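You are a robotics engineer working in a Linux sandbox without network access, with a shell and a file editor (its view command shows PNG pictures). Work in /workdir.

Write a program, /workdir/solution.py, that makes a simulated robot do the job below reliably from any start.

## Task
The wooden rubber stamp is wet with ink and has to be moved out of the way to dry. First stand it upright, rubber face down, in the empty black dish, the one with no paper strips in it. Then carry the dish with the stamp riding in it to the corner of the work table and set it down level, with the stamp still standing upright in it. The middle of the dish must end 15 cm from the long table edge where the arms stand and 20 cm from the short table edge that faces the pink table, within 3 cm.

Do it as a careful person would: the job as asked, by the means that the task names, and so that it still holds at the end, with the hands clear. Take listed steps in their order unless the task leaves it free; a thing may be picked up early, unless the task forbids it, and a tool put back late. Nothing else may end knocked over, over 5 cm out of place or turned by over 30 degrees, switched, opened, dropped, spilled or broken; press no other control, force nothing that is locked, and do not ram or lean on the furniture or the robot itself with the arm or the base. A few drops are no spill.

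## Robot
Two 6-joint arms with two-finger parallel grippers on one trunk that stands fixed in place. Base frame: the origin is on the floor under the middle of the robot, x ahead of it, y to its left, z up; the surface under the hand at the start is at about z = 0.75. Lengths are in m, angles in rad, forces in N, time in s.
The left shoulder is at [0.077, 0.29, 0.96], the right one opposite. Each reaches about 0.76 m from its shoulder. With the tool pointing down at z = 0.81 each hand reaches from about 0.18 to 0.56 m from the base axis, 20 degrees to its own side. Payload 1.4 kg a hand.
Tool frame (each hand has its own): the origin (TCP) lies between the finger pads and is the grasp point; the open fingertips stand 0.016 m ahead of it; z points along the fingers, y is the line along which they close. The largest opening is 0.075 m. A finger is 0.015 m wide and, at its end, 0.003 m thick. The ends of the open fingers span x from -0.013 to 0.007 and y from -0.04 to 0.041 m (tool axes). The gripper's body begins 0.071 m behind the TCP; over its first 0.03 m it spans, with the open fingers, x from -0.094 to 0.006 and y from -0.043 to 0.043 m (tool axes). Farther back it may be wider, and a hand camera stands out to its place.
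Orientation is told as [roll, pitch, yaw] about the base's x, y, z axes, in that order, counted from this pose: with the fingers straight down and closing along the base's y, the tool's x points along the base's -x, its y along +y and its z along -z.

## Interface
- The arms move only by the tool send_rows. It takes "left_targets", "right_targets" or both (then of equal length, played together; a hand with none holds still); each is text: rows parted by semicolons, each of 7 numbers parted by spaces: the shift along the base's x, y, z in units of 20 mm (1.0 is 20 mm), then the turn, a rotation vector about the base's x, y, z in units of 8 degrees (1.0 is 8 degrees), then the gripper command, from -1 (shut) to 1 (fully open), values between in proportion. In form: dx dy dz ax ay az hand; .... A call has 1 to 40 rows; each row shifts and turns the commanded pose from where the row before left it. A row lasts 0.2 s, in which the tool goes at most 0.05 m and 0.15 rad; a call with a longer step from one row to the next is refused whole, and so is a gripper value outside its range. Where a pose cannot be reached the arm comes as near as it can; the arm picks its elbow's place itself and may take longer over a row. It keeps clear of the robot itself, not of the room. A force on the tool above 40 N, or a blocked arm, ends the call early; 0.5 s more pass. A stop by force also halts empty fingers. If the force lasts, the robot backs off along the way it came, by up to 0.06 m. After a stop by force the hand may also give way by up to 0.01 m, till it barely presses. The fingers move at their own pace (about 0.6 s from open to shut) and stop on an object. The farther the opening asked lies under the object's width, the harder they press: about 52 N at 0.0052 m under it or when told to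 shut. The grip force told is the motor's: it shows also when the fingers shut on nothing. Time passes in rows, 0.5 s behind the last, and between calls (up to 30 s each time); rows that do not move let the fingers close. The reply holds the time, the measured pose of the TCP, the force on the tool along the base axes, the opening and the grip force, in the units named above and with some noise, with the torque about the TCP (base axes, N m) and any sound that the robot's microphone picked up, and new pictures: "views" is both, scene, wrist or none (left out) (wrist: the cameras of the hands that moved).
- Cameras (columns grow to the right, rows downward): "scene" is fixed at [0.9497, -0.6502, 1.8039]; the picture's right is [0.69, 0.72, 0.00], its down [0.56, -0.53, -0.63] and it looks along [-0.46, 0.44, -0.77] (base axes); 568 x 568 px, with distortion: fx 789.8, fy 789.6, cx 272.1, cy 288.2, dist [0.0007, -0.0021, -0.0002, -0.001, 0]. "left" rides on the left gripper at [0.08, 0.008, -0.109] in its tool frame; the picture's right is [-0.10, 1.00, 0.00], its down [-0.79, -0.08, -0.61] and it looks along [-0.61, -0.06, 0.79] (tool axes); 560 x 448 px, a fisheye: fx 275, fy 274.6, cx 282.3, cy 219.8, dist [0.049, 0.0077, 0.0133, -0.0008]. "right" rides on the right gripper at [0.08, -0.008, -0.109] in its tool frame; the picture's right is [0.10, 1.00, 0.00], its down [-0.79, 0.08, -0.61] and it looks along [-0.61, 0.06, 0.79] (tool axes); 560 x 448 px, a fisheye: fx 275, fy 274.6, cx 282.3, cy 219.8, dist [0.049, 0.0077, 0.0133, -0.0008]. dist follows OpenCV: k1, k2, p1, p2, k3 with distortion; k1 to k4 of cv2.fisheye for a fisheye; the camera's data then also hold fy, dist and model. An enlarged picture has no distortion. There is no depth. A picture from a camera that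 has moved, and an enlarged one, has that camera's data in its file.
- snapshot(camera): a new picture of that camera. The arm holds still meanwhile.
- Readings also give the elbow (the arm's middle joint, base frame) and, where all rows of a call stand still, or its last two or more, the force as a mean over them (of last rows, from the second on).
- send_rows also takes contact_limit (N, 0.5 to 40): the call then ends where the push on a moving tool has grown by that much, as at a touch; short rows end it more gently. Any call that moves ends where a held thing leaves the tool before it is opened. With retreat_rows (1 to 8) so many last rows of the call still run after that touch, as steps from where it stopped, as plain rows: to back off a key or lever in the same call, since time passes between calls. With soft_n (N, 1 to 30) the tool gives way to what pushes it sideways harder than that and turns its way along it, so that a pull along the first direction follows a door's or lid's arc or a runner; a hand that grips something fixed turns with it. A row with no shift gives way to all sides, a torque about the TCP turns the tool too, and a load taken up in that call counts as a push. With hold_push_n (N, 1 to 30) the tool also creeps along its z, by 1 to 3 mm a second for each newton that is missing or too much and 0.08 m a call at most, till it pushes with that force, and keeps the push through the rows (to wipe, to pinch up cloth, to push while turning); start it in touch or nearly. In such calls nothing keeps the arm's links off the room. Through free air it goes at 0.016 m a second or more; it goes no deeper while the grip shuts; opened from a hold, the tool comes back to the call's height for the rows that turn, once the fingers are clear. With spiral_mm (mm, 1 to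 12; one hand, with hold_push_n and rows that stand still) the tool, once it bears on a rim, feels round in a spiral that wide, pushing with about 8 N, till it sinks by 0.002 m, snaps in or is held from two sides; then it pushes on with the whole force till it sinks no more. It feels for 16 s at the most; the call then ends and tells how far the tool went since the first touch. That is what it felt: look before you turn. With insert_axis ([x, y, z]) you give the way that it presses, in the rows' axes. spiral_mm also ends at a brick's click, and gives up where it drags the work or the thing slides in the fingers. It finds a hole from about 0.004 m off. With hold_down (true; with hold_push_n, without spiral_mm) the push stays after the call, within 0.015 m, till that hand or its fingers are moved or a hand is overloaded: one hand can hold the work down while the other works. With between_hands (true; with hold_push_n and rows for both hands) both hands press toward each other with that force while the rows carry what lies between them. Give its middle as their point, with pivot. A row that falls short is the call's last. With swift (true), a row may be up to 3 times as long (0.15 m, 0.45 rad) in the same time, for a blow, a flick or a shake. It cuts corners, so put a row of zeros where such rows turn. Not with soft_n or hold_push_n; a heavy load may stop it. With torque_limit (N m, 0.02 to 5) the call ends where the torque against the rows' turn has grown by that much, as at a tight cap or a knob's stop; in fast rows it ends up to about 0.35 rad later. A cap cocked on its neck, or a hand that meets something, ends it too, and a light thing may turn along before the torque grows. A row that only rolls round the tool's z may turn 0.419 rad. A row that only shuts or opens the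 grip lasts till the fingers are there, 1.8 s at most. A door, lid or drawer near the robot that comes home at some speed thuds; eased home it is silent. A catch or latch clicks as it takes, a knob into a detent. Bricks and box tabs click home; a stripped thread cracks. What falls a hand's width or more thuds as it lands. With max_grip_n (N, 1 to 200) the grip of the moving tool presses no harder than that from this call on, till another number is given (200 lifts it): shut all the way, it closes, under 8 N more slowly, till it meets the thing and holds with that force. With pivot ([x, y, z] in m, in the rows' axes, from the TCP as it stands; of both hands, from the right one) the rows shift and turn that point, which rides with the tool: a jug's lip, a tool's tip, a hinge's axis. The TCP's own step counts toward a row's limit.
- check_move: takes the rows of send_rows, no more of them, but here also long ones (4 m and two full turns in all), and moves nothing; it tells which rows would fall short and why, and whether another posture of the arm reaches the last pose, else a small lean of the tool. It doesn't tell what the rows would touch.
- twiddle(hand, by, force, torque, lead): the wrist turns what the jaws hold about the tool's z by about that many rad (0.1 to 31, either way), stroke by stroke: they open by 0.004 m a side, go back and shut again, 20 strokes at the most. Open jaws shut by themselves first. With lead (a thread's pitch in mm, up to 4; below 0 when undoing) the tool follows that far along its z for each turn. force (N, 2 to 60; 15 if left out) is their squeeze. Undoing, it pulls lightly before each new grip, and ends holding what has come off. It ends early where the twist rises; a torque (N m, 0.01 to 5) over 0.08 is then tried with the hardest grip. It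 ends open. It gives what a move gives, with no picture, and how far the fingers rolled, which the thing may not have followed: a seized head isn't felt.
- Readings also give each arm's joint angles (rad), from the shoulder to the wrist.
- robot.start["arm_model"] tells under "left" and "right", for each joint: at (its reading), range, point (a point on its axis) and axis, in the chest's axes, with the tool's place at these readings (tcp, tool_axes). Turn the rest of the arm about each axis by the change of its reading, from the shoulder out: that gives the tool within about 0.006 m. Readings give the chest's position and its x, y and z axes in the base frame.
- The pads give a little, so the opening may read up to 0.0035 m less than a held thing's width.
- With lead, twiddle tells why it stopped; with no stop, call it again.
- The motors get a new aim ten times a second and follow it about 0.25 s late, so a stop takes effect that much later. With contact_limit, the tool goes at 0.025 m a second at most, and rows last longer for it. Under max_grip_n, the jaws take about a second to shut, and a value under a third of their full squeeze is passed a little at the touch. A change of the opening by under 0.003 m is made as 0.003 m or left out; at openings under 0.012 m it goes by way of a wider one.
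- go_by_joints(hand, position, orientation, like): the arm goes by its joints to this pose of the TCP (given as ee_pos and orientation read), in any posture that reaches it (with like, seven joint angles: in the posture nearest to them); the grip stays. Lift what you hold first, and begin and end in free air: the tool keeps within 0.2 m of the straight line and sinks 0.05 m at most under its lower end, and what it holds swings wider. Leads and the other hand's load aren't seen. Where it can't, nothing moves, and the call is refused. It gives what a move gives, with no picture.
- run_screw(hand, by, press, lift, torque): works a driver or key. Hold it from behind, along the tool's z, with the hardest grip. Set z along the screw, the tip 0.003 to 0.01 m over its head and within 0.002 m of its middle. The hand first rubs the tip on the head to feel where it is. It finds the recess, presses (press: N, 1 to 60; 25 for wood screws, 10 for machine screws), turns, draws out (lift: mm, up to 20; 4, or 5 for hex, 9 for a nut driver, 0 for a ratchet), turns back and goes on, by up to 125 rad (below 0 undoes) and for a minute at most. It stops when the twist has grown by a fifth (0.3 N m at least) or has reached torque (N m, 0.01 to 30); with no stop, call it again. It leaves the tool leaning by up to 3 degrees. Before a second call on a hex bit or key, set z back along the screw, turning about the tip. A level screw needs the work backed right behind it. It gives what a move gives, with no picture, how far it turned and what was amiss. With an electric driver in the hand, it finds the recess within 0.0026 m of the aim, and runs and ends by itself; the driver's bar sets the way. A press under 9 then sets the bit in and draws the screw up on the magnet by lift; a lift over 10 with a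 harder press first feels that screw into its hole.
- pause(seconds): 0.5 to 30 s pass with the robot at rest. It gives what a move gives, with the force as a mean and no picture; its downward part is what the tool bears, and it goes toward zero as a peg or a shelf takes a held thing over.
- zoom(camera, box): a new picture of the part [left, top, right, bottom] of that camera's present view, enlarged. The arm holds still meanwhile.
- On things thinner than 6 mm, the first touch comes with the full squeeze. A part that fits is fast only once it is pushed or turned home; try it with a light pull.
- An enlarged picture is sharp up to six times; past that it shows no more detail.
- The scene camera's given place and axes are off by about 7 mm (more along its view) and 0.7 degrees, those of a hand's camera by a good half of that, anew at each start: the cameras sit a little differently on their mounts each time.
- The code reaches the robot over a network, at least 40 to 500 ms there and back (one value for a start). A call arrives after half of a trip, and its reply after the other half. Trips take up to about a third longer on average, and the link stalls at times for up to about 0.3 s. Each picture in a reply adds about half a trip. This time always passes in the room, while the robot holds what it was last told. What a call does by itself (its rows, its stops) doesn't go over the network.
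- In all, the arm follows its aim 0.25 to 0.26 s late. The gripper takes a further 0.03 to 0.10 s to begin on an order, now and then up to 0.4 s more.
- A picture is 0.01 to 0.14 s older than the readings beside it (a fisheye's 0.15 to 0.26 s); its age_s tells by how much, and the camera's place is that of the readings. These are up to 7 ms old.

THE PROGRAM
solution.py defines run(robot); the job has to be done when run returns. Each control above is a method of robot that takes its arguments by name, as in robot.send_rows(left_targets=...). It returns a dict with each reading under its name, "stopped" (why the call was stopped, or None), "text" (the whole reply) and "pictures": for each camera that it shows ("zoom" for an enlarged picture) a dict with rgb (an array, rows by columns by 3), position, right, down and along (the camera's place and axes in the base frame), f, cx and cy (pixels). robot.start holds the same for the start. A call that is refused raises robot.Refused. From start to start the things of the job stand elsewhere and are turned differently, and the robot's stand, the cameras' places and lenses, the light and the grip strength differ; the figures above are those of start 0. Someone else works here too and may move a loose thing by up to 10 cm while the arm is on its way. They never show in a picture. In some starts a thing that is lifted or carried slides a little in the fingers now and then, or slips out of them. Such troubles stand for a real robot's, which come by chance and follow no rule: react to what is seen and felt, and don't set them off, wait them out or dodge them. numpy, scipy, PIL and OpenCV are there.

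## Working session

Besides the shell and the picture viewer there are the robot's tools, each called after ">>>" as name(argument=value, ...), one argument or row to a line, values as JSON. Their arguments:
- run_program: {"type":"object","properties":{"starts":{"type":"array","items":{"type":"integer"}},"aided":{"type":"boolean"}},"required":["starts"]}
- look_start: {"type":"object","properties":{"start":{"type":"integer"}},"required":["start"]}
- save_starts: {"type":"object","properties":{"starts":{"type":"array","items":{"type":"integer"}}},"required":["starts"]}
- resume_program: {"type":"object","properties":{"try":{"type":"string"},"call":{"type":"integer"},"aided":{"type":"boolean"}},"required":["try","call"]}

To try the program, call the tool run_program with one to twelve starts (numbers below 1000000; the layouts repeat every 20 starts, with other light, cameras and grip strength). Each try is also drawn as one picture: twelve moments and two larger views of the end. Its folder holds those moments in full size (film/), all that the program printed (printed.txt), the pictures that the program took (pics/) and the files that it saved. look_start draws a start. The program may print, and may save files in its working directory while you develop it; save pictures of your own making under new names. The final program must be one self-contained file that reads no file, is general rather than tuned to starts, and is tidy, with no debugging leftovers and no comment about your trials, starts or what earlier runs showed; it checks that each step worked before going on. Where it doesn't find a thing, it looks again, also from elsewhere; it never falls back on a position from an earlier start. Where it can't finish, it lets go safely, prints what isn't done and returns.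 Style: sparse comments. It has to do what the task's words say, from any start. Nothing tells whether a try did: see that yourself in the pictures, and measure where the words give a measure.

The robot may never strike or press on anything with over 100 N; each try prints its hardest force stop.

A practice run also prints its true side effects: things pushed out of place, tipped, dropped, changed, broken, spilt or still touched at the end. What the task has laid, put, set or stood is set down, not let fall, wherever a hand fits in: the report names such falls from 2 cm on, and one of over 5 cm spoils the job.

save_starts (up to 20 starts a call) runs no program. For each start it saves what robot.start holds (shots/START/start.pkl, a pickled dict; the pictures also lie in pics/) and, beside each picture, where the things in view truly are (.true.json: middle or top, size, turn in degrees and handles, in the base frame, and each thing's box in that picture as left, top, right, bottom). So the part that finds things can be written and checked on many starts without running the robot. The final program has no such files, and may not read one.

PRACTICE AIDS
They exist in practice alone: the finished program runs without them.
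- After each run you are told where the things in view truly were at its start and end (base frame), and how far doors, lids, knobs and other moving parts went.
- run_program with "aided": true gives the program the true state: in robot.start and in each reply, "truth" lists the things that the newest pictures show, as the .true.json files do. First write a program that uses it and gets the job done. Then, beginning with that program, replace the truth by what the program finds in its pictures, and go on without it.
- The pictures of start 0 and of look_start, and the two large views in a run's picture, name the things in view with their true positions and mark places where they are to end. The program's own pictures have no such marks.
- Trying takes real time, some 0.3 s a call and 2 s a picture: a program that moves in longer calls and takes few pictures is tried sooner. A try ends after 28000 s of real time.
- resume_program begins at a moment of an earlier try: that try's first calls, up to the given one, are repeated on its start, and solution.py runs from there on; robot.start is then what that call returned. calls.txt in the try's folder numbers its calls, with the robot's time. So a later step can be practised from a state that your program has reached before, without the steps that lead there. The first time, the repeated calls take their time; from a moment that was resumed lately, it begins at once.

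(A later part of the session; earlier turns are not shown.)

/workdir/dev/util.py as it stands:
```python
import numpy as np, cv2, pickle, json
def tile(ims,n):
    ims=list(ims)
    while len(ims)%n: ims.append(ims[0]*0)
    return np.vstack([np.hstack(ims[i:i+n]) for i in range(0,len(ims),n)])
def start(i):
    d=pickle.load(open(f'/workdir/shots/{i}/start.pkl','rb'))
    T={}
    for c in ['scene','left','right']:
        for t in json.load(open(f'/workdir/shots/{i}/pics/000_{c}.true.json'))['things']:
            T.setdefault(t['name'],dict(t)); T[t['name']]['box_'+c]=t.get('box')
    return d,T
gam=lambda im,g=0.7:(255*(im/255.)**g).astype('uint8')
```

View /workdir/pics/a.png

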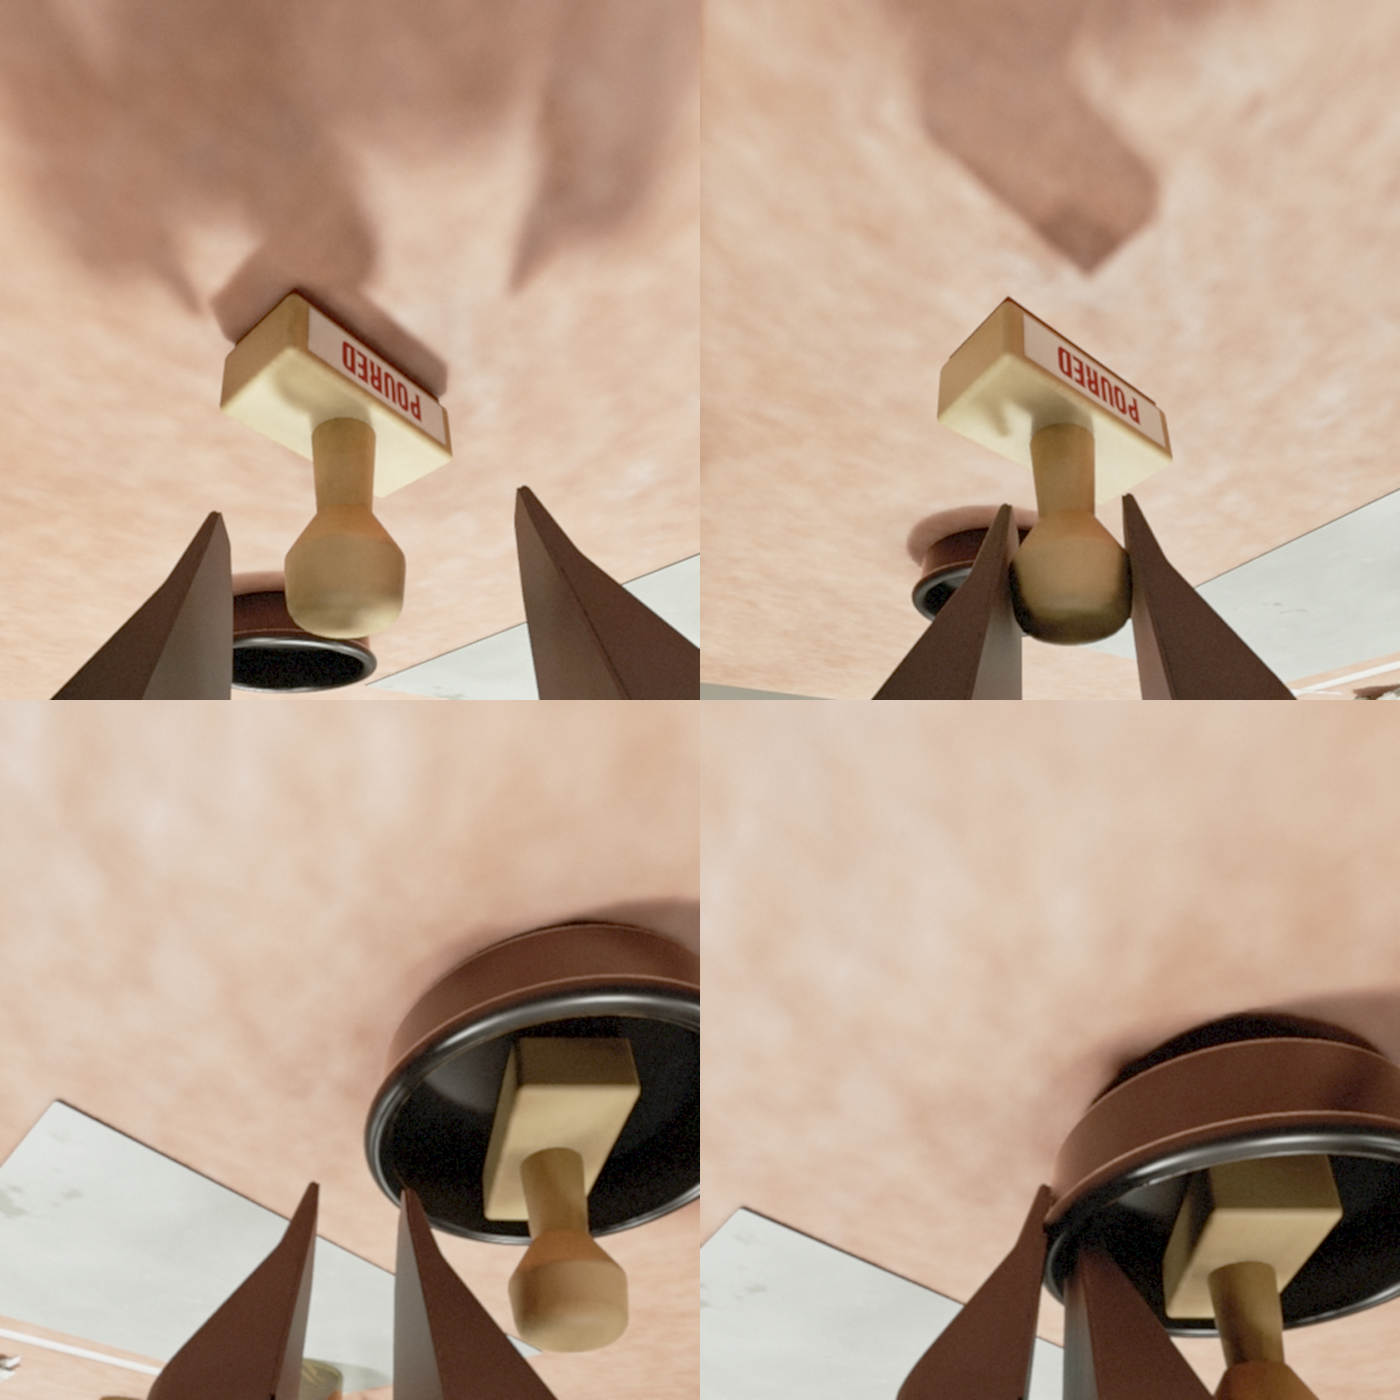

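```bash
cd /workdir; cat > dev/v0.py <<'EOF'
import numpy as np, cv2
from scipy.spatial.transform import Rotation as Rot
from scipy.ndimage import map_coordinates
UP=np.array([0,0,1.])
def rot(v): return cv2.Rodrigues(np.asarray(v,float))[0]
class View:
    def __init__(s,pic,table=None):
        s.c=np.array(pic['position'],float)
        u,_,vt=np.linalg.svd(np.array([pic['right'],pic['down'],pic['along']],float)); s.R=u@vt
        s.f=np.array([pic['f'],pic.get('fy',pic['f'])]); s.mid=np.array([pic['cx'],pic['cy']])
        s.fish=pic.get('model')=='fisheye'; s.dist=np.array(pic.get('dist',np.zeros(5)),float)
        s.rgb=pic['rgb']; im=cv2.GaussianBlur(s.rgb.astype('f4'),(0,0),0.8); s.im=im
        L=np.log(im+4); u=L[...,0]-L[...,1]; v=L[...,1]-L[...,2]
        m=(u>0.15)&(v>0.3*u)&(v<1.2*u)&(im[...,0]>90)
        t=np.median(im[m],axis=0); s.t=t
        R,G,B=im.transpose(2,0,1)
        s.red=(R-G)/(t[0]-t[1])
        s.lum=im.sum(2)/t.sum()
        s.yel=((G-B)-(R-G)*(t[1]-t[2])/(t[0]-t[1]))/(0.2*t[0])
    def local(s,P): return (P-s.c)@s.R.T
    def project(s,P):
        q=s.local(P)
        if s.fish:
            r=np.hypot(q[...,0],q[...,1])+1e-12; t=np.arctan2(r,q[...,2]); k=s.dist; t2=t*t
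            xy=q[...,:2]*(t*(1+t2*(k[0]+t2*(k[1]+t2*(k[2]+t2*k[3]))))/r)[...,None]
        else:
            x,y=q[...,0]/q[...,2],q[...,1]/q[...,2]; k1,k2,p1,p2,k3=s.dist; r2=x*x+y*y; g=1+r2*(k1+r2*(k2+r2*k3))
            xy=np.stack([x*g+2*p1*x*y+p2*(r2+2*x*x),y*g+p1*(r2+2*y*y)+2*p2*x*y],-1)
        return xy*s.f+s.mid
def lathe(prof,n=32):
    a=np.linspace(0,2*np.pi,n,endpoint=False)
    return np.vstack([np.c_[r*np.cos(a),r*np.sin(a),np.full(n,z)] for r,z in prof])
def rbox(a,b,z0,z1,e):
    return np.array([[sx*(a-e*(k!=0)),sy*(b-e*(k!=1)),z+sz*e*(k!=2)] for sx in(-1,1) for sy in(-1,1) for z,sz in((z0,1),(z1,-1)) for k in range(3)])
def stamp_parts(s):
    z0,z1,e,r1,r2,z2,r3,z3,r4,z4,r5,z5=np.array(s)/1000
    return [rbox(.031,.015,z0,z1,e),lathe([(r1,z1),(r2,z2)]),lathe([(r2,z2),(r3,z3),(r4,z4),(r5,z5),(.005,.078)])]
def hull(view,P):
    q=view.local(P); xy=(q[:,:2]/q[:,2:]).astype('f4')
    i=cv2.convexHull(xy,returnPoints=False)[:,0]
    return P[i],xy[i].astype(float)
def inside(view,P,xy):
    q=view.local(P); p=q[:,:2]/q[:,2:]
    e=np.roll(xy,-1,0)-xy; e/=np.linalg.norm(e,axis=1)[:,None]+1e-12
    d=p[:,None]-xy[None]
    return (e[None,:,0]*d[...,1]-e[None,:,1]*d[...,0]).min(1)
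def outline(view,parts,p,R,step=0.002):
    H=[hull(view,V@R.T+p) for V in parts]; out=[];tan=[]
    for i,(P,xy) in enumerate(H):
        Q=np.roll(P,-1,0); l=np.linalg.norm(np.roll(xy,-1,0)-xy,axis=1)*view.local(p)[2]; s=np.r_[0,np.cumsum(l)]
        t=np.arange(step/2,s[-1],step); k=np.searchsorted(s,t)-1
        X=P[k]+(Q-P)[k]*((t-s[k])/l[k])[:,None]; T=(Q-P)[k]
        keep=np.ones(len(X),bool)
        for j,(_,o) in enumerate(H):
            if j!=i: keep&=inside(view,X,o)<-0.0008/view.local(p)[2]
        out.append(X[keep]);tan.append(T[keep])
    return np.vstack(out),np.vstack(tan)
def rim(view,s,p,R,n=120):
    Rr,a=np.array(s[:2])/1000
    ph=np.linspace(0,2*np.pi,n,endpoint=False); er=np.c_[np.cos(ph),np.sin(ph),0*ph]
    C=er*Rr+[0,0,.03-a]; d=C-(view.c-p)@R
    psi=np.arctan2(-d[:,2],-(d*er).sum(1))/2
    X=C+a*(er*np.cos(psi)[:,None]+UP*np.sin(psi)[:,None])
    return X@R.T+p,-np.cross(UP,er)@R.T
def normals(view,X,T):
    px=view.project(X); t=view.project(X+1e-4*T/np.linalg.norm(T,axis=1)[:,None])-px; t/=np.linalg.norm(t,axis=1)[:,None]
    return px,np.c_[t[:,1],-t[:,0]]
def edges(F,px,n,reach,w=1.0):
    s=np.arange(-reach-2,reach+2.01,0.5)
    P=px[:,None]+n[:,None]*s[None,:,None]
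    v=map_coordinates(F,[P[...,1],P[...,0]],order=1,mode='nearest')
    g=(v[:,:-4]-v[:,4:]); sc=s[2:-2]
    k=np.argmax((g*np.exp(-0.5*(sc/(0.8*reach))**2))[:,1:-1],1)+1; i=np.arange(len(k))
    a,b,c=g[i,k-1],g[i,k],g[i,k+1]
    off=np.clip(0.5*(a-c)/np.minimum(a-2*b+c,-1e-9),-1,1)
    return sc[k]+0.5*off,b
def fit(view,contour,F,p,R,reaches=(14,10,8,6,4,3,3,3),prior=None):
    p0=p.copy()
    for reach in reaches:
        X,T=contour(p,R); px,n=normals(view,X,T)
        d,g=edges(F,px,n,reach)
        J=np.stack([((view.project(X+1e-5*D)-px)*n).sum(1)/1e-5 for D in list(np.eye(3))+[np.cross(e,X-p) for e in np.eye(3)]],1)
        w0=np.clip((g-0.04)/0.12,0,1); x=np.zeros(6)
        tilt=np.cross(UP,R[:,2])
        W=np.array([1/.05,1/.05,1/.03,1/.15,1/.15,1/1.])**2; b=np.r_[p0-p,-tilt[:2],0]
        for _ in range(4):
            w=w0/(1+((d-J@x)/(0.25*reach))**2)/(0.5*reach)**2
            x=np.linalg.solve((J.T*w)@J+np.diag(W),(J.T*w)@d+W*b)
        p=p+x[:3];R=rot(x[3:])@R
    return p,R,dict(px=px,n=n,d=d-J@x,dd=d,w=w0,g=g,J=J,X=X)
def draw(view,info,scale=2,box=None):
    im=(255*(view.rgb[:,:,::-1]/255.)**0.6).astype('u1'); im=cv2.resize(im,None,fx=scale,fy=scale,interpolation=cv2.INTER_CUBIC)
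    for I in info:
      for p,n,d,w in zip(I['px'],I['n'],I['dd'],I['w']):
        cv2.circle(im,tuple(np.round(((p+.5)*scale-.5)*16).astype(int)),16,(0,255,0),-1,cv2.LINE_AA,4)
        if w>0.3: cv2.circle(im,tuple(np.round(((p+n*d+.5)*scale-.5)*16).astype(int)),12,(255,0,0),-1,cv2.LINE_AA,4)
    return im
EOF
cat > dev/t1.py <<'EOF'
import sys; sys.path.insert(0,'/workdir/dev')
from util import *; from v0 import *
o=pickle.load(open('runs/004_start15/z.pkl','rb'))
sp=[4,22,1.2,9,7.3,47,15,60,15,71,12,76]; parts=stamp_parts(sp)
A=[]
for k,(name,h,r,a,z,w) in enumerate(o):
    T={t['name']:t for t in z['truth']+a['truth']}
    for tag,pic in (('fish',a['pictures'][h]),('zoom',w and w['pictures']['zoom'])):
        if not pic: continue
        v=View(pic); info=[]
        t=T['rubber stamp']; p0=np.array(t['centre'])-[0,0,.039]; R=rot(UP*np.radians(t['yaw']))
        s=1.7 if tag=='zoom' else 1
        p,R,I=fit(v,lambda p,R:outline(v,parts,p,R),v.yel,p0,R,reaches=[s*x for x in (24,20,14,10,8,6,4,3,3,3)]); info.append(I)
        msg=f"{k} {name:7s} {tag} stamp {((p+R[:,2]*.039-t['centre'])*1000).round(1)} tilt {np.degrees(np.cross(UP,R[:,2])[:2]).round(1)} yaw {(np.degrees(np.arctan2(R[1,0],R[0,0]))-t['yaw']+90)%180-90:.1f} res {np.median(abs(I['d'][I['w']>.5])):.2f}"
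        if k>=5:
            t=T['empty dish']; p0=np.array(t['centre'])-[0,0,.015]
            p,R,I=fit(v,lambda p,R:rim(v,[48.5,3.2],p,R),-v.red-0.3*v.lum,p0,np.eye(3),reaches=[s*x for x in (24,20,14,10,8,6,4,3,3,3)]); info.append(I)
            msg+=f" | dish {((p+R[:,2]*.015-t['centre'])*1000).round(1)} tilt {np.degrees(np.cross(UP,R[:,2])[:2]).round(1)} res {np.median(abs(I['d'][I['w']>.5])):.2f}"
        print(msg)
        if tag=='fish' and k in (2,4,5,7,10,14): A.append(draw(v,info)[60:620,340:940])
cv2.imwrite('pics/a.png',tile(A,3))
EOF
python3 dev/t1.py
```

```text
0 hover   fish stamp [ 18.4 -19.2  -9.8] tilt [ 0.4 -0.6] yaw 0.9 res 0.40
0 hover   zoom stamp [ 17.7 -18.6  -7.9] tilt [-2. -1.] yaw 3.8 res 0.37
1 pre     fish stamp [ 17.4 -21.7  -6. ] tilt [ 0.4 -0.2] yaw -1.0 res 0.54
1 pre     zoom stamp [ 17.3 -20.7  -5.2] tilt [ 0.6 -0.6] yaw -2.8 res 1.28
2 at      fish stamp [ 17.2 -25.5  -1.1] tilt [6.6 0.3] yaw -7.5 res 0.98
2 at      zoom stamp [ 4.2 -7.6  7.3] tilt [-6.9 -1.7] yaw -5.5 res 1.33
3 shut    fish stamp [ 20.4 -26.8  -8.5] tilt [-6.  -1.8] yaw -2.0 res 0.69
4 lift    fish stamp [ 20.8 -26.8  -8.7] tilt [-1.9 -1.7] yaw 3.0 res 0.43
4 lift    zoom stamp [ 21.5 -26.5  -9.1] tilt [-3.9 -2.2] yaw 3.4 res 0.63
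5 over    fish stamp [  6.6  -0.2 -29. ] tilt [12.5  4.9] yaw -32.7 res 1.12 | dish [  4.9 -11.1  18.1] tilt [-2.  -3.2] res 0.13
6 down    fish stamp [ 1.5  6.2 10.4] tilt [-12.9 -17.6] yaw 1.7 res 0.29 | dish [ 2.3 -9.9 14. ] tilt [-9.8 -1.3] res 0.18
7 open    fish stamp [-11.    7.3  12.2] tilt [ 2.8 10.8] yaw -8.5 res 0.43 | dish [ 2.2 -9.5 14.7] tilt [-1.9 -3.3] res 0.17
8 up      fish stamp [  4.9   5.  -22.3] tilt [2.6 1.9] yaw 9.8 res 0.64 | dish [ 5.7 -9.8 19. ] tilt [-1.8 -3.3] res 0.10
8 up      zoom stamp [  3.    3.3 -21. ] tilt [0.6 5.4] yaw 9.2 res 0.87 | dish [ 6.1 -9.5 19.3] tilt [-1.7 -4. ] res 0.15
9 hover   fish stamp [-5.  -9.5 16. ] tilt [-4.  10.8] yaw 3.0 res 0.69 | dish [4.4 5.  9.8] tilt [ 1.2 -0.7] res 0.09
9 hover   zoom stamp [-4.6 -8.5 16.4] tilt [-4.2 10.5] yaw 2.4 res 1.10 | dish [ 4.4  5.2 10.4] tilt [ 1.7 -1. ] res 0.08
10 pre     fish stamp [-2.9 -6.3  7.6] tilt [3.3 5.3] yaw 1.6 res 0.31 | dish [-6.7 -6.4 10.7] tilt [ 2.2 -6.8] res 0.47
10 pre     zoom stamp [-2.1 -4.7  7.2] tilt [3.6 4.2] yaw 1.1 res 0.40 | dish [3.  4.2 6.8] tilt [ 1.6 -1.1] res 0.18
11 at      fish stamp [2.3 1.7 3.9] tilt [ 8.1 -0.5] yaw -1.8 res 0.36 | dish [2.6 3.8 3.9] tilt [ 1.6 -1.1] res 0.12
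12 shut    fish stamp [3.7 4.9 2.9] tilt [ 7.3 -1.3] yaw -2.6 res 0.30 | dish [3.  4.1 3.7] tilt [ 1.3 -1.4] res 0.13
13 lift    fish stamp [2.9 4.7 3.4] tilt [ 6.  -0.3] yaw -3.9 res 0.38 | dish [3.  4.6 4.7] tilt [-2.6  0.2] res 0.19
13 lift    zoom stamp [2.7 3.5 6.4] tilt [1.2 1.1] yaw -0.2 res 0.56 | dish [-7.  -3.1  2.5] tilt [ 5.1 -7.6] res 1.30
14 carried fish stamp [ 2.9  3.8 -0.6] tilt [-3.3 -6.3] yaw -5.4 res 0.38 | dish [ 4.6 -0.9  2.3] tilt [-3. -0.] res 0.17
15 down    fish stamp [15.2 19.5 -4.6] tilt [-9.7 -2. ] yaw 8.1 res 1.34 | dish [3.6 0.4 0.4] tilt [ 0.5 -1.6] res 0.15
16 open    fish stamp [ 2.7  2.5 -0.8] tilt [ 3.7 -5.6] yaw -0.6 res 0.75 | dish [ 3.8 -0.2  1.6] tilt [ 0.7 -1.4] res 0.18
17 up      fish stamp [-12.8 -13.6  19. ] tilt [4.2 6. ] yaw 2.8 res 0.47 | dish [5.9 0.9 6.9] tilt [ 0.4 -1.3] res 0.14
```

View /workdir/pics/a.png

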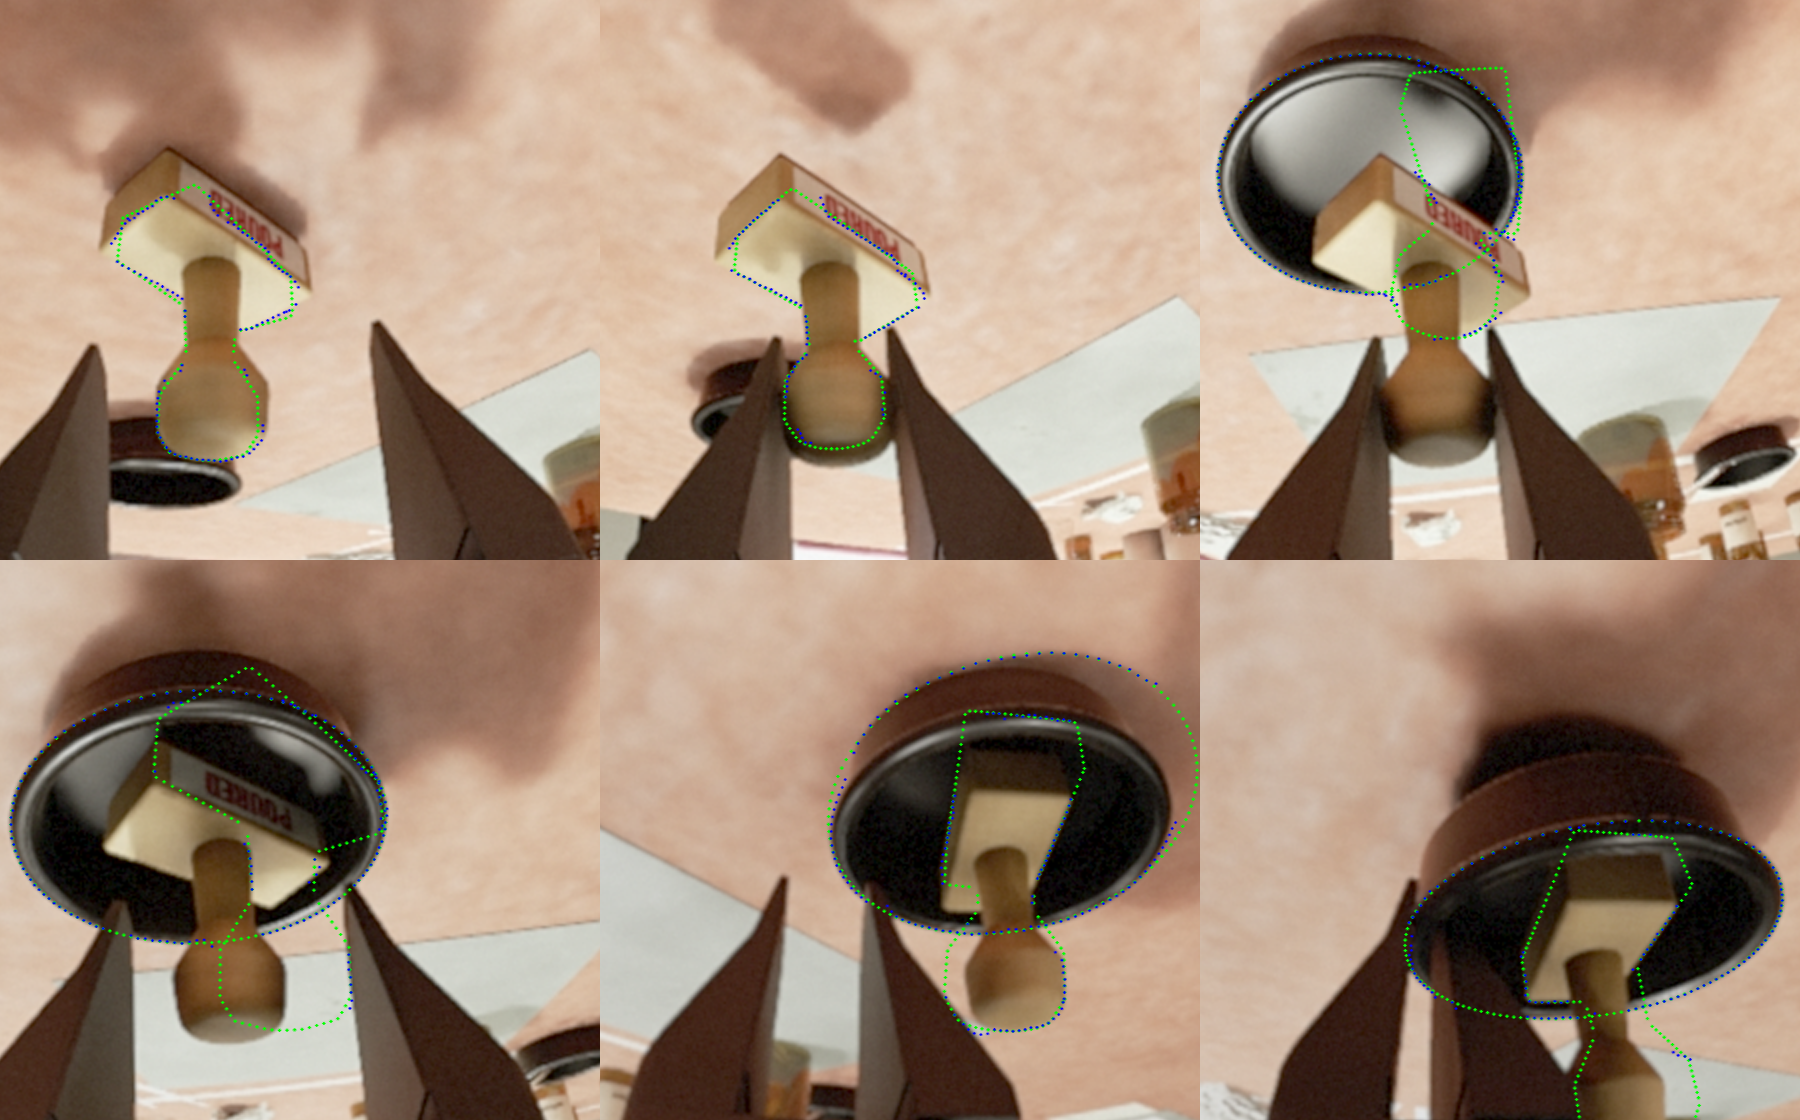

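```bash
cd /workdir; cat > dev/p1_head.py <<'EOF'
"""Stand the rubber stamp in the empty dish, then carry the dish to the table's corner."""
from collections import namedtuple

import cv2
import numpy as np
from scipy.ndimage import map_coordinates
from scipy.spatial.transform import Rotation

TABLE_Z = 0.75
FROM_LONG_EDGE, FROM_SHORT_EDGE = 0.15, 0.20

RIM_RADIUS, RIM_TUBE, DISH_HEIGHT, DISH_FLOOR = 0.0505, 0.0032, 0.030, 0.005
BLOCK_LENGTH, BLOCK_WIDTH, BLOCK_BOTTOM, BLOCK_TOP = 0.062, 0.030, 0.004, 0.022
NECK_PROFILE = [(0.0090, 0.022), (0.0073, 0.047)]
KNOB_PROFILE = [(0.0073, 0.047), (0.0150, 0.060), (0.0150, 0.071), (0.0120, 0.076), (0.0050, 0.078)]

UP = np.array([0.0, 0.0, 1.0])
TOOL_DOWN = np.diag([-1.0, 1.0, -1.0])

Pose = namedtuple('Pose', 'p R')
Sight = namedtuple('Sight', 'p R quality')


# ---------------------------------------------------------------- geometry

def turn(vector):
    return cv2.Rodrigues(np.asarray(vector, float))[0]


def turn_between(a, b):
    return Rotation.from_matrix(b @ a.T).as_rotvec()


def unit(v):
    return v / (np.linalg.norm(v, axis=-1, keepdims=True) + 1e-12)


def heading(v):
    return np.arctan2(v[1], v[0])


def towards(angle):
    return np.array([np.cos(angle), np.sin(angle), 0.0])


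def wrap(angle, period=2 * np.pi):
    return (angle + period / 2) % period - period / 2


def lean(R):
    return np.arccos(np.clip(R[2, 2], -1, 1))


def apart(a, b):
    return np.linalg.norm(a[:2] - b[:2])


def ramp(x, low, high):
    return np.clip((x - low) / (high - low), 0, 1)


def lathe(profile):
    a = np.linspace(0, 2 * np.pi, 32, endpoint=False)
    return np.vstack([np.c_[r * np.cos(a), r * np.sin(a), np.full(len(a), z)] for r, z in profile])


def box(xs, ys, zs):
    return np.array([[x, y, z] for x in xs for y in ys for z in zs])


def placed(points, pose):
    return points @ pose.R.T + pose.p


EOF
cat > dev/p2_vision.py <<'EOF'
# ---------------------------------------------------------------- pictures

class View:
    """A picture with its camera, and colour maps measured against the table's colour."""

    def __init__(self, picture, shift=0.0):
        self.c = np.array(picture['position'], float) + shift
        u, _, vt = np.linalg.svd(np.array([picture['right'], picture['down'], picture['along']], float))
        self.R = u @ vt
        self.f = np.array([picture['f'], picture.get('fy', picture['f'])], float)
        self.mid = np.array([picture['cx'], picture['cy']], float)
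        self.fisheye = picture.get('model') == 'fisheye'
        self.dist = np.array(picture.get('dist', np.zeros(5)), float)
        self.size = np.array(picture['rgb'].shape[1::-1])
        self.covers = []

        self.rgb = cv2.GaussianBlur(picture['rgb'].astype(np.float32), (0, 0), 0.8)
        log = np.log(cv2.GaussianBlur(self.rgb, (0, 0), 0.6) + 8)
        rg, gb = log[..., 0] - log[..., 1], log[..., 1] - log[..., 2]
        orange = (rg > 0.12) & (gb > 0.25 * rg) & (gb < 1.3 * rg) & (self.rgb[..., 0] > 90)
        if orange.sum() < 100:
            orange[:] = True
        table = np.median(self.rgb[orange], axis=0)
        rg0, gb0 = np.median(rg[orange]), np.median(gb[orange])
        self.light = self.rgb.sum(2) / table.sum()
        self.wood = ramp(gb - rg - (gb0 - rg0), 0.08, 0.20) * ramp(gb - gb0, -0.12, -0.02)
        self.reddish = ramp(rg - rg0, -0.18, -0.08)
        self.table = self.reddish * (1 - self.wood) * ramp(self.light, 0.25, 0.40)
        self.redness = (self.rgb[..., 0] - self.rgb[..., 1]) / max(table[0] - table[1], 10)

    def local(self, points):
        return (points - self.c) @ self.R.T

    def bend(self, angle):
        k, a2 = self.dist, angle * angle
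        return angle * (1 + a2 * (k[0] + a2 * (k[1] + a2 * (k[2] + a2 * k[3]))))

    def project(self, points):
        q = self.local(points)
        if self.fisheye:
            r = np.hypot(q[..., 0], q[..., 1]) + 1e-12
            xy = q[..., :2] * (self.bend(np.arctan2(r, q[..., 2])) / r)[..., None]
        else:
            z = np.maximum(q[..., 2], 1e-3)
            x, y = q[..., 0] / z, q[..., 1] / z
            k1, k2, p1, p2, k3 = self.dist
            r2 = x * x + y * y
            g = 1 + r2 * (k1 + r2 * (k2 + r2 * k3))
            xy = np.stack([x * g + 2 * p1 * x * y + p2 * (r2 + 2 * x * x),
                           y * g + p1 * (r2 + 2 * y * y) + 2 * p2 * x * y], -1)
        return xy * self.f + self.mid

    def ray(self, pixels):
        xy = (np.asarray(pixels, float) - self.mid) / self.f
        r = np.linalg.norm(xy, axis=-1, keepdims=True) + 1e-12
        angles = np.linspace(0, 1.5, 300)
        a = np.interp(r, self.bend(angles), angles) if self.fisheye else np.arctan(r)
        return np.concatenate([xy / r * np.sin(a), np.cos(a)], -1) @ self.R

    def at_height(self, pixels, z):
        d = self.ray(pixels)
        return self.c + d * (z - self.c[2]) / np.minimum(d[..., 2:], -1e-3)

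    def scale(self, point):
        """Pixels to the metre at a point."""
        return self.f[0] / np.linalg.norm(point - self.c)

    def shows(self, pixels, margin=3):
        ok = np.all((pixels > margin) & (pixels < self.size - 1 - margin), -1)
        return ok & (np.linalg.norm(pixels - self.mid, axis=-1) < 1.12 * self.f[0]) if self.fisheye else ok

    def sample(self, image, pixels):
        return map_coordinates(image, [pixels[..., 1], pixels[..., 0]], order=1, mode='nearest')

    def flat(self, points):
        q = self.local(points)
        return q[:, :2] / np.maximum(q[:, 2:], 1e-3)

    def hull(self, points):
        return points[cv2.convexHull(self.flat(points).astype(np.float32), returnPoints=False)[:, 0]]

    def within(self, points, hull, margin=0.0):
        """Which points appear inside a hull's outline, widened by a margin in metres."""
        corners = self.flat(hull)
        edge = unit(np.roll(corners, -1, 0) - corners)
        d = self.flat(points)[:, None] - corners
        depth = (edge[:, 0] * d[..., 1] - edge[:, 1] * d[..., 0]).min(1)
        return depth > -margin / np.linalg.norm(hull.mean(0) - self.c)

    def trace(self, hull, hiders=(), step=0.0015):
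        """Evenly spaced points round a hull's outline, and the outline's direction at each."""
        edge = np.roll(hull, -1, 0) - hull
        length = np.linalg.norm(np.cross(edge, unit(hull - self.c)), axis=1) + 1e-9
        ends = np.r_[0, np.cumsum(length)]
        s = np.arange(step / 2, ends[-1], step)
        k = np.searchsorted(ends, s) - 1
        points = hull[k] + edge[k] * ((s - ends[k]) / length[k])[:, None]
        keep = np.ones(len(points), bool)
        for other in hiders:
            keep &= ~self.within(points, other, 0.0008)
        return points[keep], edge[k][keep]

    def visible(self, points, directions, hiders=()):
        """The points that nothing covers, their pixels and their outward normals."""
        pixels = self.project(points)
        along = unit(self.project(points + 1e-4 * unit(directions)) - pixels)
        keep = self.shows(pixels)
        for hull, margin in list(self.covers) + list(hiders):
            keep &= ~self.within(points, hull, margin)
        return points[keep], pixels[keep], np.c_[along[:, 1], -along[:, 0]][keep]


def joined(*traces):
    return tuple(np.vstack(part) for part in zip(*traces))


class Stamp:
    block = box((-BLOCK_LENGTH / 2, BLOCK_LENGTH / 2), (-BLOCK_WIDTH / 2, BLOCK_WIDTH / 2), (BLOCK_BOTTOM, BLOCK_TOP))
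    top = box((0.0004 - BLOCK_LENGTH / 2, BLOCK_LENGTH / 2 - 0.0004), (0.0004 - BLOCK_WIDTH / 2, BLOCK_WIDTH / 2 - 0.0004), (BLOCK_TOP - 0.0004,))
    neck, knob = lathe(NECK_PROFILE), lathe(KNOB_PROFILE)
    middle = 0.035

    def hulls(self, view, pose):
        return [view.hull(placed(part, pose)) for part in (self.block, self.top, self.neck, self.knob)]

    def edges(self, view, pose):
        _, top, neck, knob = self.hulls(view, pose)
        X, T = view.trace(neck, [knob])
        sides = np.abs(unit(T) @ pose.R[:, 2]) > 0.8
        lid = view.trace(knob)
        free = (lid[0] - pose.p) @ pose.R[:, 2] > KNOB_PROFILE[0][1] + 0.001
        return view.visible(*joined(view.trace(top, [neck, knob]), (X[sides], T[sides]), (lid[0][free], lid[1][free])))

    def probes(self, view, pose, gap):
        block, top, neck, knob = self.hulls(view, pose)
        handle = joined(view.trace(neck, [block, knob]), view.trace(knob, [block, neck]))
        _, inner, n_in = view.visible(*joined(view.trace(top), view.trace(neck, [knob]), view.trace(knob)))
        _, outer, n_out = view.visible(*joined(view.trace(block, [neck, knob]), handle))
        return (view.wood, inner - gap * n_in), (1 - view.wood, outer + gap * n_out)

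    def contrast(self, view, lines):
        profile = np.stack([view.sample(view.rgb[..., k], lines) for k in range(3)], -1)
        wood = view.sample(view.wood, lines)
        step = np.linalg.norm(profile[:, :-4] - profile[:, 4:], axis=-1) / 100
        return step * (0.2 + 0.8 * np.maximum(wood[:, :-4], wood[:, 4:]))


class Dish:
    middle = DISH_HEIGHT

    def __init__(self, hiders=()):
        self.hiders = hiders

    def edges(self, view, pose):
        # The glossy rim stops mirroring the table where its reflected ray turns level.
        a = np.linspace(0, 2 * np.pi, 120, endpoint=False)
        out = np.c_[np.cos(a), np.sin(a), 0 * a]
        core = out * RIM_RADIUS + UP * (DISH_HEIGHT - RIM_TUBE)
        sight = (view.c - pose.p) @ pose.R - core
        rise = np.arctan2(sight[:, 2], (sight * out).sum(1))[:, None] / 2
        points = core + RIM_TUBE * (out * np.cos(rise) + UP * np.sin(rise))
        return view.visible(placed(points, pose), np.cross(out, UP) @ pose.R.T, self.hiders)

    def probes(self, view, pose, gap):
        _, pixels, normals = self.edges(view, pose)
        black = (1 - view.reddish) * (1 - ramp(view.light, 0.7, 1.1))
        return (black, pixels - gap * normals), (1 - black, pixels + gap * normals)

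    def contrast(self, view, lines):
        profile = view.sample(view.redness + 0.3 * view.light, lines)
        return profile[:, 4:] - profile[:, :-4]


def match(view, shape, pose, shifts=np.zeros((1, 2)), gap=None):
    """How well the colours just inside and outside the outline agree with it, 1 at best."""
    gap = gap or max(1.2, 0.0012 * view.scale(pose.p))
    total = np.full(len(shifts), -1.0)
    for image, pixels in shape.probes(view, pose, gap):
        if len(pixels) < 25:
            return np.zeros(len(shifts))
        at = np.clip(np.rint(pixels[None] + shifts[:, None]), 0, view.size - 1).astype(int)
        total += image[at[..., 1], at[..., 0]].mean(1)
    return total


def slide(view, shape, pose, reach):
    """Shift a pose across the picture to its best match."""
    middle = pose.p + shape.middle * pose.R[:, 2]
    step = max(1.0, 0.0015 * view.scale(middle))
    s = np.arange(-round(reach / 0.0015), round(reach / 0.0015) + 1) * step
    shifts = np.stack(np.meshgrid(s, s), -1).reshape(-1, 2)
    scores = match(view, shape, pose, shifts, 1.2 * step)
    best = scores.argmax()
    moved = view.c + view.ray(view.project(middle) + shifts[best]) * np.linalg.norm(middle - view.c)
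    return Sight(pose.p + moved - middle, pose.R, scores[best])


def refine(view, shape, pose, sigma, prior=None):
    """Pull the outline onto the picture's edges; sigma is the trust in the prior's place and turn."""
    prior = prior or pose
    p, R = pose.p, pose.R
    stiffness = 1 / np.square(sigma)
    for size in (0.003, 0.003, 0.002, 0.002, 0.0015, 0.0015, 0.0012):
        points, pixels, normals = shape.edges(view, Pose(p, R))
        if len(points) < 20:
            return Sight(p, R, 0.0)
        reach = max(2.0, np.round(size * view.scale(p)))
        s = np.arange(-reach - 1.5, reach + 1.6, 0.5)
        response = shape.contrast(view, pixels[:, None] + normals[:, None] * s[:, None])
        s = s[2:-2]
        k = (response * np.exp(-0.5 * (s / reach) ** 2))[:, 1:-1].argmax(1) + 1
        before, peak, after = (response[np.arange(len(k)), k + i] for i in (-1, 0, 1))
        miss = s[k] + 0.5 * np.clip(0.5 * (before - after) / np.minimum(before - 2 * peak + after, -1e-9), -1, 1)
        strength = ramp(peak, 0.04, 0.16)

        motions = list(np.eye(3)) + [np.cross(axis, points - p) for axis in np.eye(3)]
        J = np.stack([((view.project(points + 1e-5 * m) - pixels) * normals).sum(1) / 1e-5 for m in motions], 1)
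        pull = stiffness * np.r_[prior.p - p, turn_between(R, prior.R)]
        x = np.zeros(6)
        for _ in range(4):
            w = strength / (1 + ((miss - J @ x) / (0.25 * reach)) ** 2) / (0.6 * reach) ** 2
            x = np.linalg.solve((J.T * w) @ J + np.diag(stiffness), (J.T * w) @ miss + pull)
        p, R = p + x[:3], turn(x[3:]) @ R
    refine.info = dict(px=pixels, n=normals, d=miss - J @ x, dd=miss, w=strength, J=J, X=points)
    return Sight(p, R, match(view, shape, Pose(p, R))[0])


def locate(view, shape, guesses, reach, depths=(1.0,), sigma=(0.05, 0.05, 0.03, 0.1, 0.1, 1.0)):
    """The best fit near any of the guessed poses, each tried at several distances from the camera."""
    rough = []
    for guess in guesses:
        sight = guess.p + shape.middle * guess.R[:, 2] - view.c
        rough += [slide(view, shape, Pose(guess.p + (k - 1) * sight, guess.R), reach) for k in depths]
    rough.sort(key=lambda s: -s.quality)
    return max((refine(view, shape, s, sigma) for s in rough[:3]), key=lambda s: s.quality)


EOF
cat > dev/lib.py <<'EOF'
import glob as _g
for _f in sorted(_g.glob('/workdir/dev/p[0-9]_*.py')): exec(compile(open(_f).read(),_f,'exec'))
from util import *
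def draw(view,items,scale=2):
    im=(255*(np.clip(view.rgb[:,:,::-1],0,255)/255.)**0.6).astype('u1'); im=cv2.resize(im,None,fx=scale,fy=scale,interpolation=cv2.INTER_CUBIC)
    for shape,pose in items:
      if pose is None: continue
      for p in shape.edges(view,pose)[1]:
        cv2.circle(im,tuple(np.round(((p+.5)*scale-.5)*16).astype(int)),14,(0,255,0) if isinstance(shape,Stamp) else (255,255,0),-1,cv2.LINE_AA,4)
    return im
EOF
cat > dev/t1.py <<'EOF'
import sys,time; sys.path.insert(0,'/workdir/dev')
from lib import *
o=pickle.load(open('runs/004_start15/z.pkl','rb'))
A=[]; fits=[]
for k,(name,h,r,a,z,w) in enumerate(o):
    T={t['name']:t for t in z['truth']+a['truth']}
    for tag,pic in (('fish',a['pictures'][h]),('zoom',w and w['pictures']['zoom'])):
        if not pic: continue
        t0=time.time()
        v=View(pic); info=[]
        t=T['rubber stamp']; p0=np.array(t['centre'])-[0,0,.039]; R=turn(UP*np.radians(t['yaw']))
        p,R,q=s=locate(v,Stamp(),[Pose(p0,turn(UP*d)@R) for d in (-.2,0,.2)],0.02,(0.9,0.95,1,1.05,1.1)); info.append((Stamp(),s))
        fits.append((k,tag,'s',pic,s))
        msg=f"{k} {name:7s} {tag} stamp {((p+R[:,2]*.039-t['centre'])*1000).round(1)} tilt {np.degrees(np.cross(UP,R[:,2])[:2]).round(1)} yaw {(np.degrees(np.arctan2(R[1,0],R[0,0]))-t['yaw']+90)%180-90:.1f} q {q:.2f}"
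        if k>=5:
            t=T['empty dish']; p0=np.array(t['centre'])-[0,0,.015]
            p,R,q=s=locate(v,Dish(),[Pose(p0,np.eye(3))],0.02,(0.9,0.95,1,1.05,1.1)); info.append((Dish(),s))
            msg+=f" | dish {((p+R[:,2]*.015-t['centre'])*1000).round(1)} tilt {np.degrees(np.cross(UP,R[:,2])[:2]).round(1)} q {q:.2f}"
            fits.append((k,tag,'d',pic,s))
        print(msg, round(time.time()-t0,2))
        if tag=='fish' and k in (2,4,5,7,10,14): A.append(draw(v,info)[60:620,340:940])
cv2.imwrite('pics/a.png',tile(A,3))
pickle.dump([(a,b,c,d,tuple(e)) for a,b,c,d,e in fits],open('dev/fits.pkl','wb'))
EOF
python3 dev/t1.py
```

```text
0 hover   fish stamp [ 9.7 -7.8  2.9] tilt [ 1.  -2.4] yaw 3.9 q 0.68 0.39
0 hover   zoom stamp [ 8.9 -5.9  5.8] tilt [-0.1 -2.3] yaw 4.0 q 0.80 0.24
1 pre     fish stamp [ 8.3 -8.8  3.8] tilt [ 0.9 -2.4] yaw 4.1 q 0.69 0.21
1 pre     zoom stamp [ 7.8 -7.1  5.7] tilt [-0.3 -2.4] yaw 4.1 q 0.73 0.23
2 at      fish stamp [ 6.2 -8.8  5.5] tilt [ 1.2 -2.2] yaw 4.1 q 0.73 0.25
2 at      zoom stamp [ 6.1 -7.4  6.6] tilt [-0.5 -1.7] yaw 3.9 q 0.85 0.26
3 shut    fish stamp [ 5.6 -8.6  4.4] tilt [-2.3 -2.6] yaw 4.6 q 0.69 0.21
4 lift    fish stamp [ 6.7 -8.1  4.9] tilt [-1.7 -1.2] yaw 4.7 q 0.68 0.21
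4 lift    zoom stamp [ 6.7 -7.   5.9] tilt [-2.8 -0.8] yaw 4.4 q 0.72 0.25
5 over    fish stamp [  8.  -11.2  10.1] tilt [-0.6 -2.8] yaw 3.7 q 0.59 | dish [ 14.3 -11.4  10.6] tilt [-5.  -0.8] q 0.16 0.26
6 down    fish stamp [ 7.6 -9.3  9. ] tilt [ 6.7 -2.1] yaw 0.6 q 0.62 | dish [ 7.8 -8.6 16.4] tilt [-0.9  0.5] q 0.11 0.26
7 open    fish stamp [ 8.8 -9.   9.8] tilt [-1.6 -5.3] yaw 5.4 q 0.67 | dish [ 9.1 -9.5  9.7] tilt [-1.9 -4.2] q 0.19 0.31
8 up      fish stamp [11.4 -9.8 11.7] tilt [-1.1 -5.4] yaw 5.8 q 0.51 | dish [ 10.9 -10.5  13.2] tilt [-1.9 -3.4] q 0.07 0.27
8 up      zoom stamp [10.9 -9.3 12.8] tilt [-1.  -4.3] yaw 5.3 q 0.73 | dish [ 11.1 -10.3  13.8] tilt [-1.8 -4. ] q 0.15 0.29
9 hover   fish stamp [ 4.5  2.4 14.8] tilt [-0.5  2.4] yaw 1.7 q 0.42 | dish [7.2 9.8 3. ] tilt [ 1.3 -0.7] q 0.01 0.32
9 hover   zoom stamp [-1.1 -4.8 15.8] tilt [3.  2.3] yaw 0.2 q 0.68 | dish [ 8.2 12.   3.5] tilt [-1.5  0.8] q 0.16 0.28
10 pre     fish stamp [ 7.9 12.8  0.4] tilt [ 3.  -2.3] yaw -1.9 q 0.67 | dish [6.  9.  2.2] tilt [ 1.4 -0.8] q 0.06 0.26
10 pre     zoom stamp [ 7.3 11.7  1.4] tilt [ 3.4 -1.5] yaw -1.4 q 0.76 | dish [5.8 9.1 2.7] tilt [ 1.8 -1.2] q 0.16 0.27
11 at      fish stamp [ 7.4 11.6  0.9] tilt [ 4.4 -0.8] yaw -1.7 q 0.66 | dish [5.1 8.5 1.4] tilt [ 1.6 -1.1] q 0.04 0.3
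12 shut    fish stamp [ 7.8 11.8  0.9] tilt [ 4.4 -1.3] yaw -1.9 q 0.62 | dish [4.5 1.3 4.7] tilt [ 0.2 -0.8] q 0.05 0.25
13 lift    fish stamp [ 8.  13.   1.4] tilt [0.3 0.5] yaw -1.7 q 0.69 | dish [ 6.1 11.3  2. ] tilt [-4.  -0.3] q 0.18 0.41
13 lift    zoom stamp [ 5.6 10.3  3.7] tilt [-2.2 -0.7] yaw -1.7 q 0.78 | dish [ 8.4 15.3  6.5] tilt [2.8 3.1] q 0.11 0.27
14 carried fish stamp [10.5  3.8 -0.7] tilt [-0.9 -0.5] yaw -1.5 q 0.59 | dish [ 8.8  2.4 -0.6] tilt [-2.9 -0. ] q 0.10 0.28
15 down    fish stamp [ 9.7  5.5 -1.8] tilt [ 2.6 -2.1] yaw -1.0 q 0.57 | dish [ 4.1 -2.5  1.2] tilt [-0.  -0.4] q 0.13 0.25
16 open    fish stamp [ 9.9  4.  -0.8] tilt [ 2.9 -1.8] yaw -0.8 q 0.55 | dish [ 8.   3.1 -0.8] tilt [ 0.7 -1.5] q 0.10 0.25
17 up      fish stamp [11.7  5.1 -0.6] tilt [ 2.2 -3.3] yaw -1.6 q 0.49 | dish [10.2  4.3  0.8] tilt [ 0.4 -1.3] q 0.05 0.24
```

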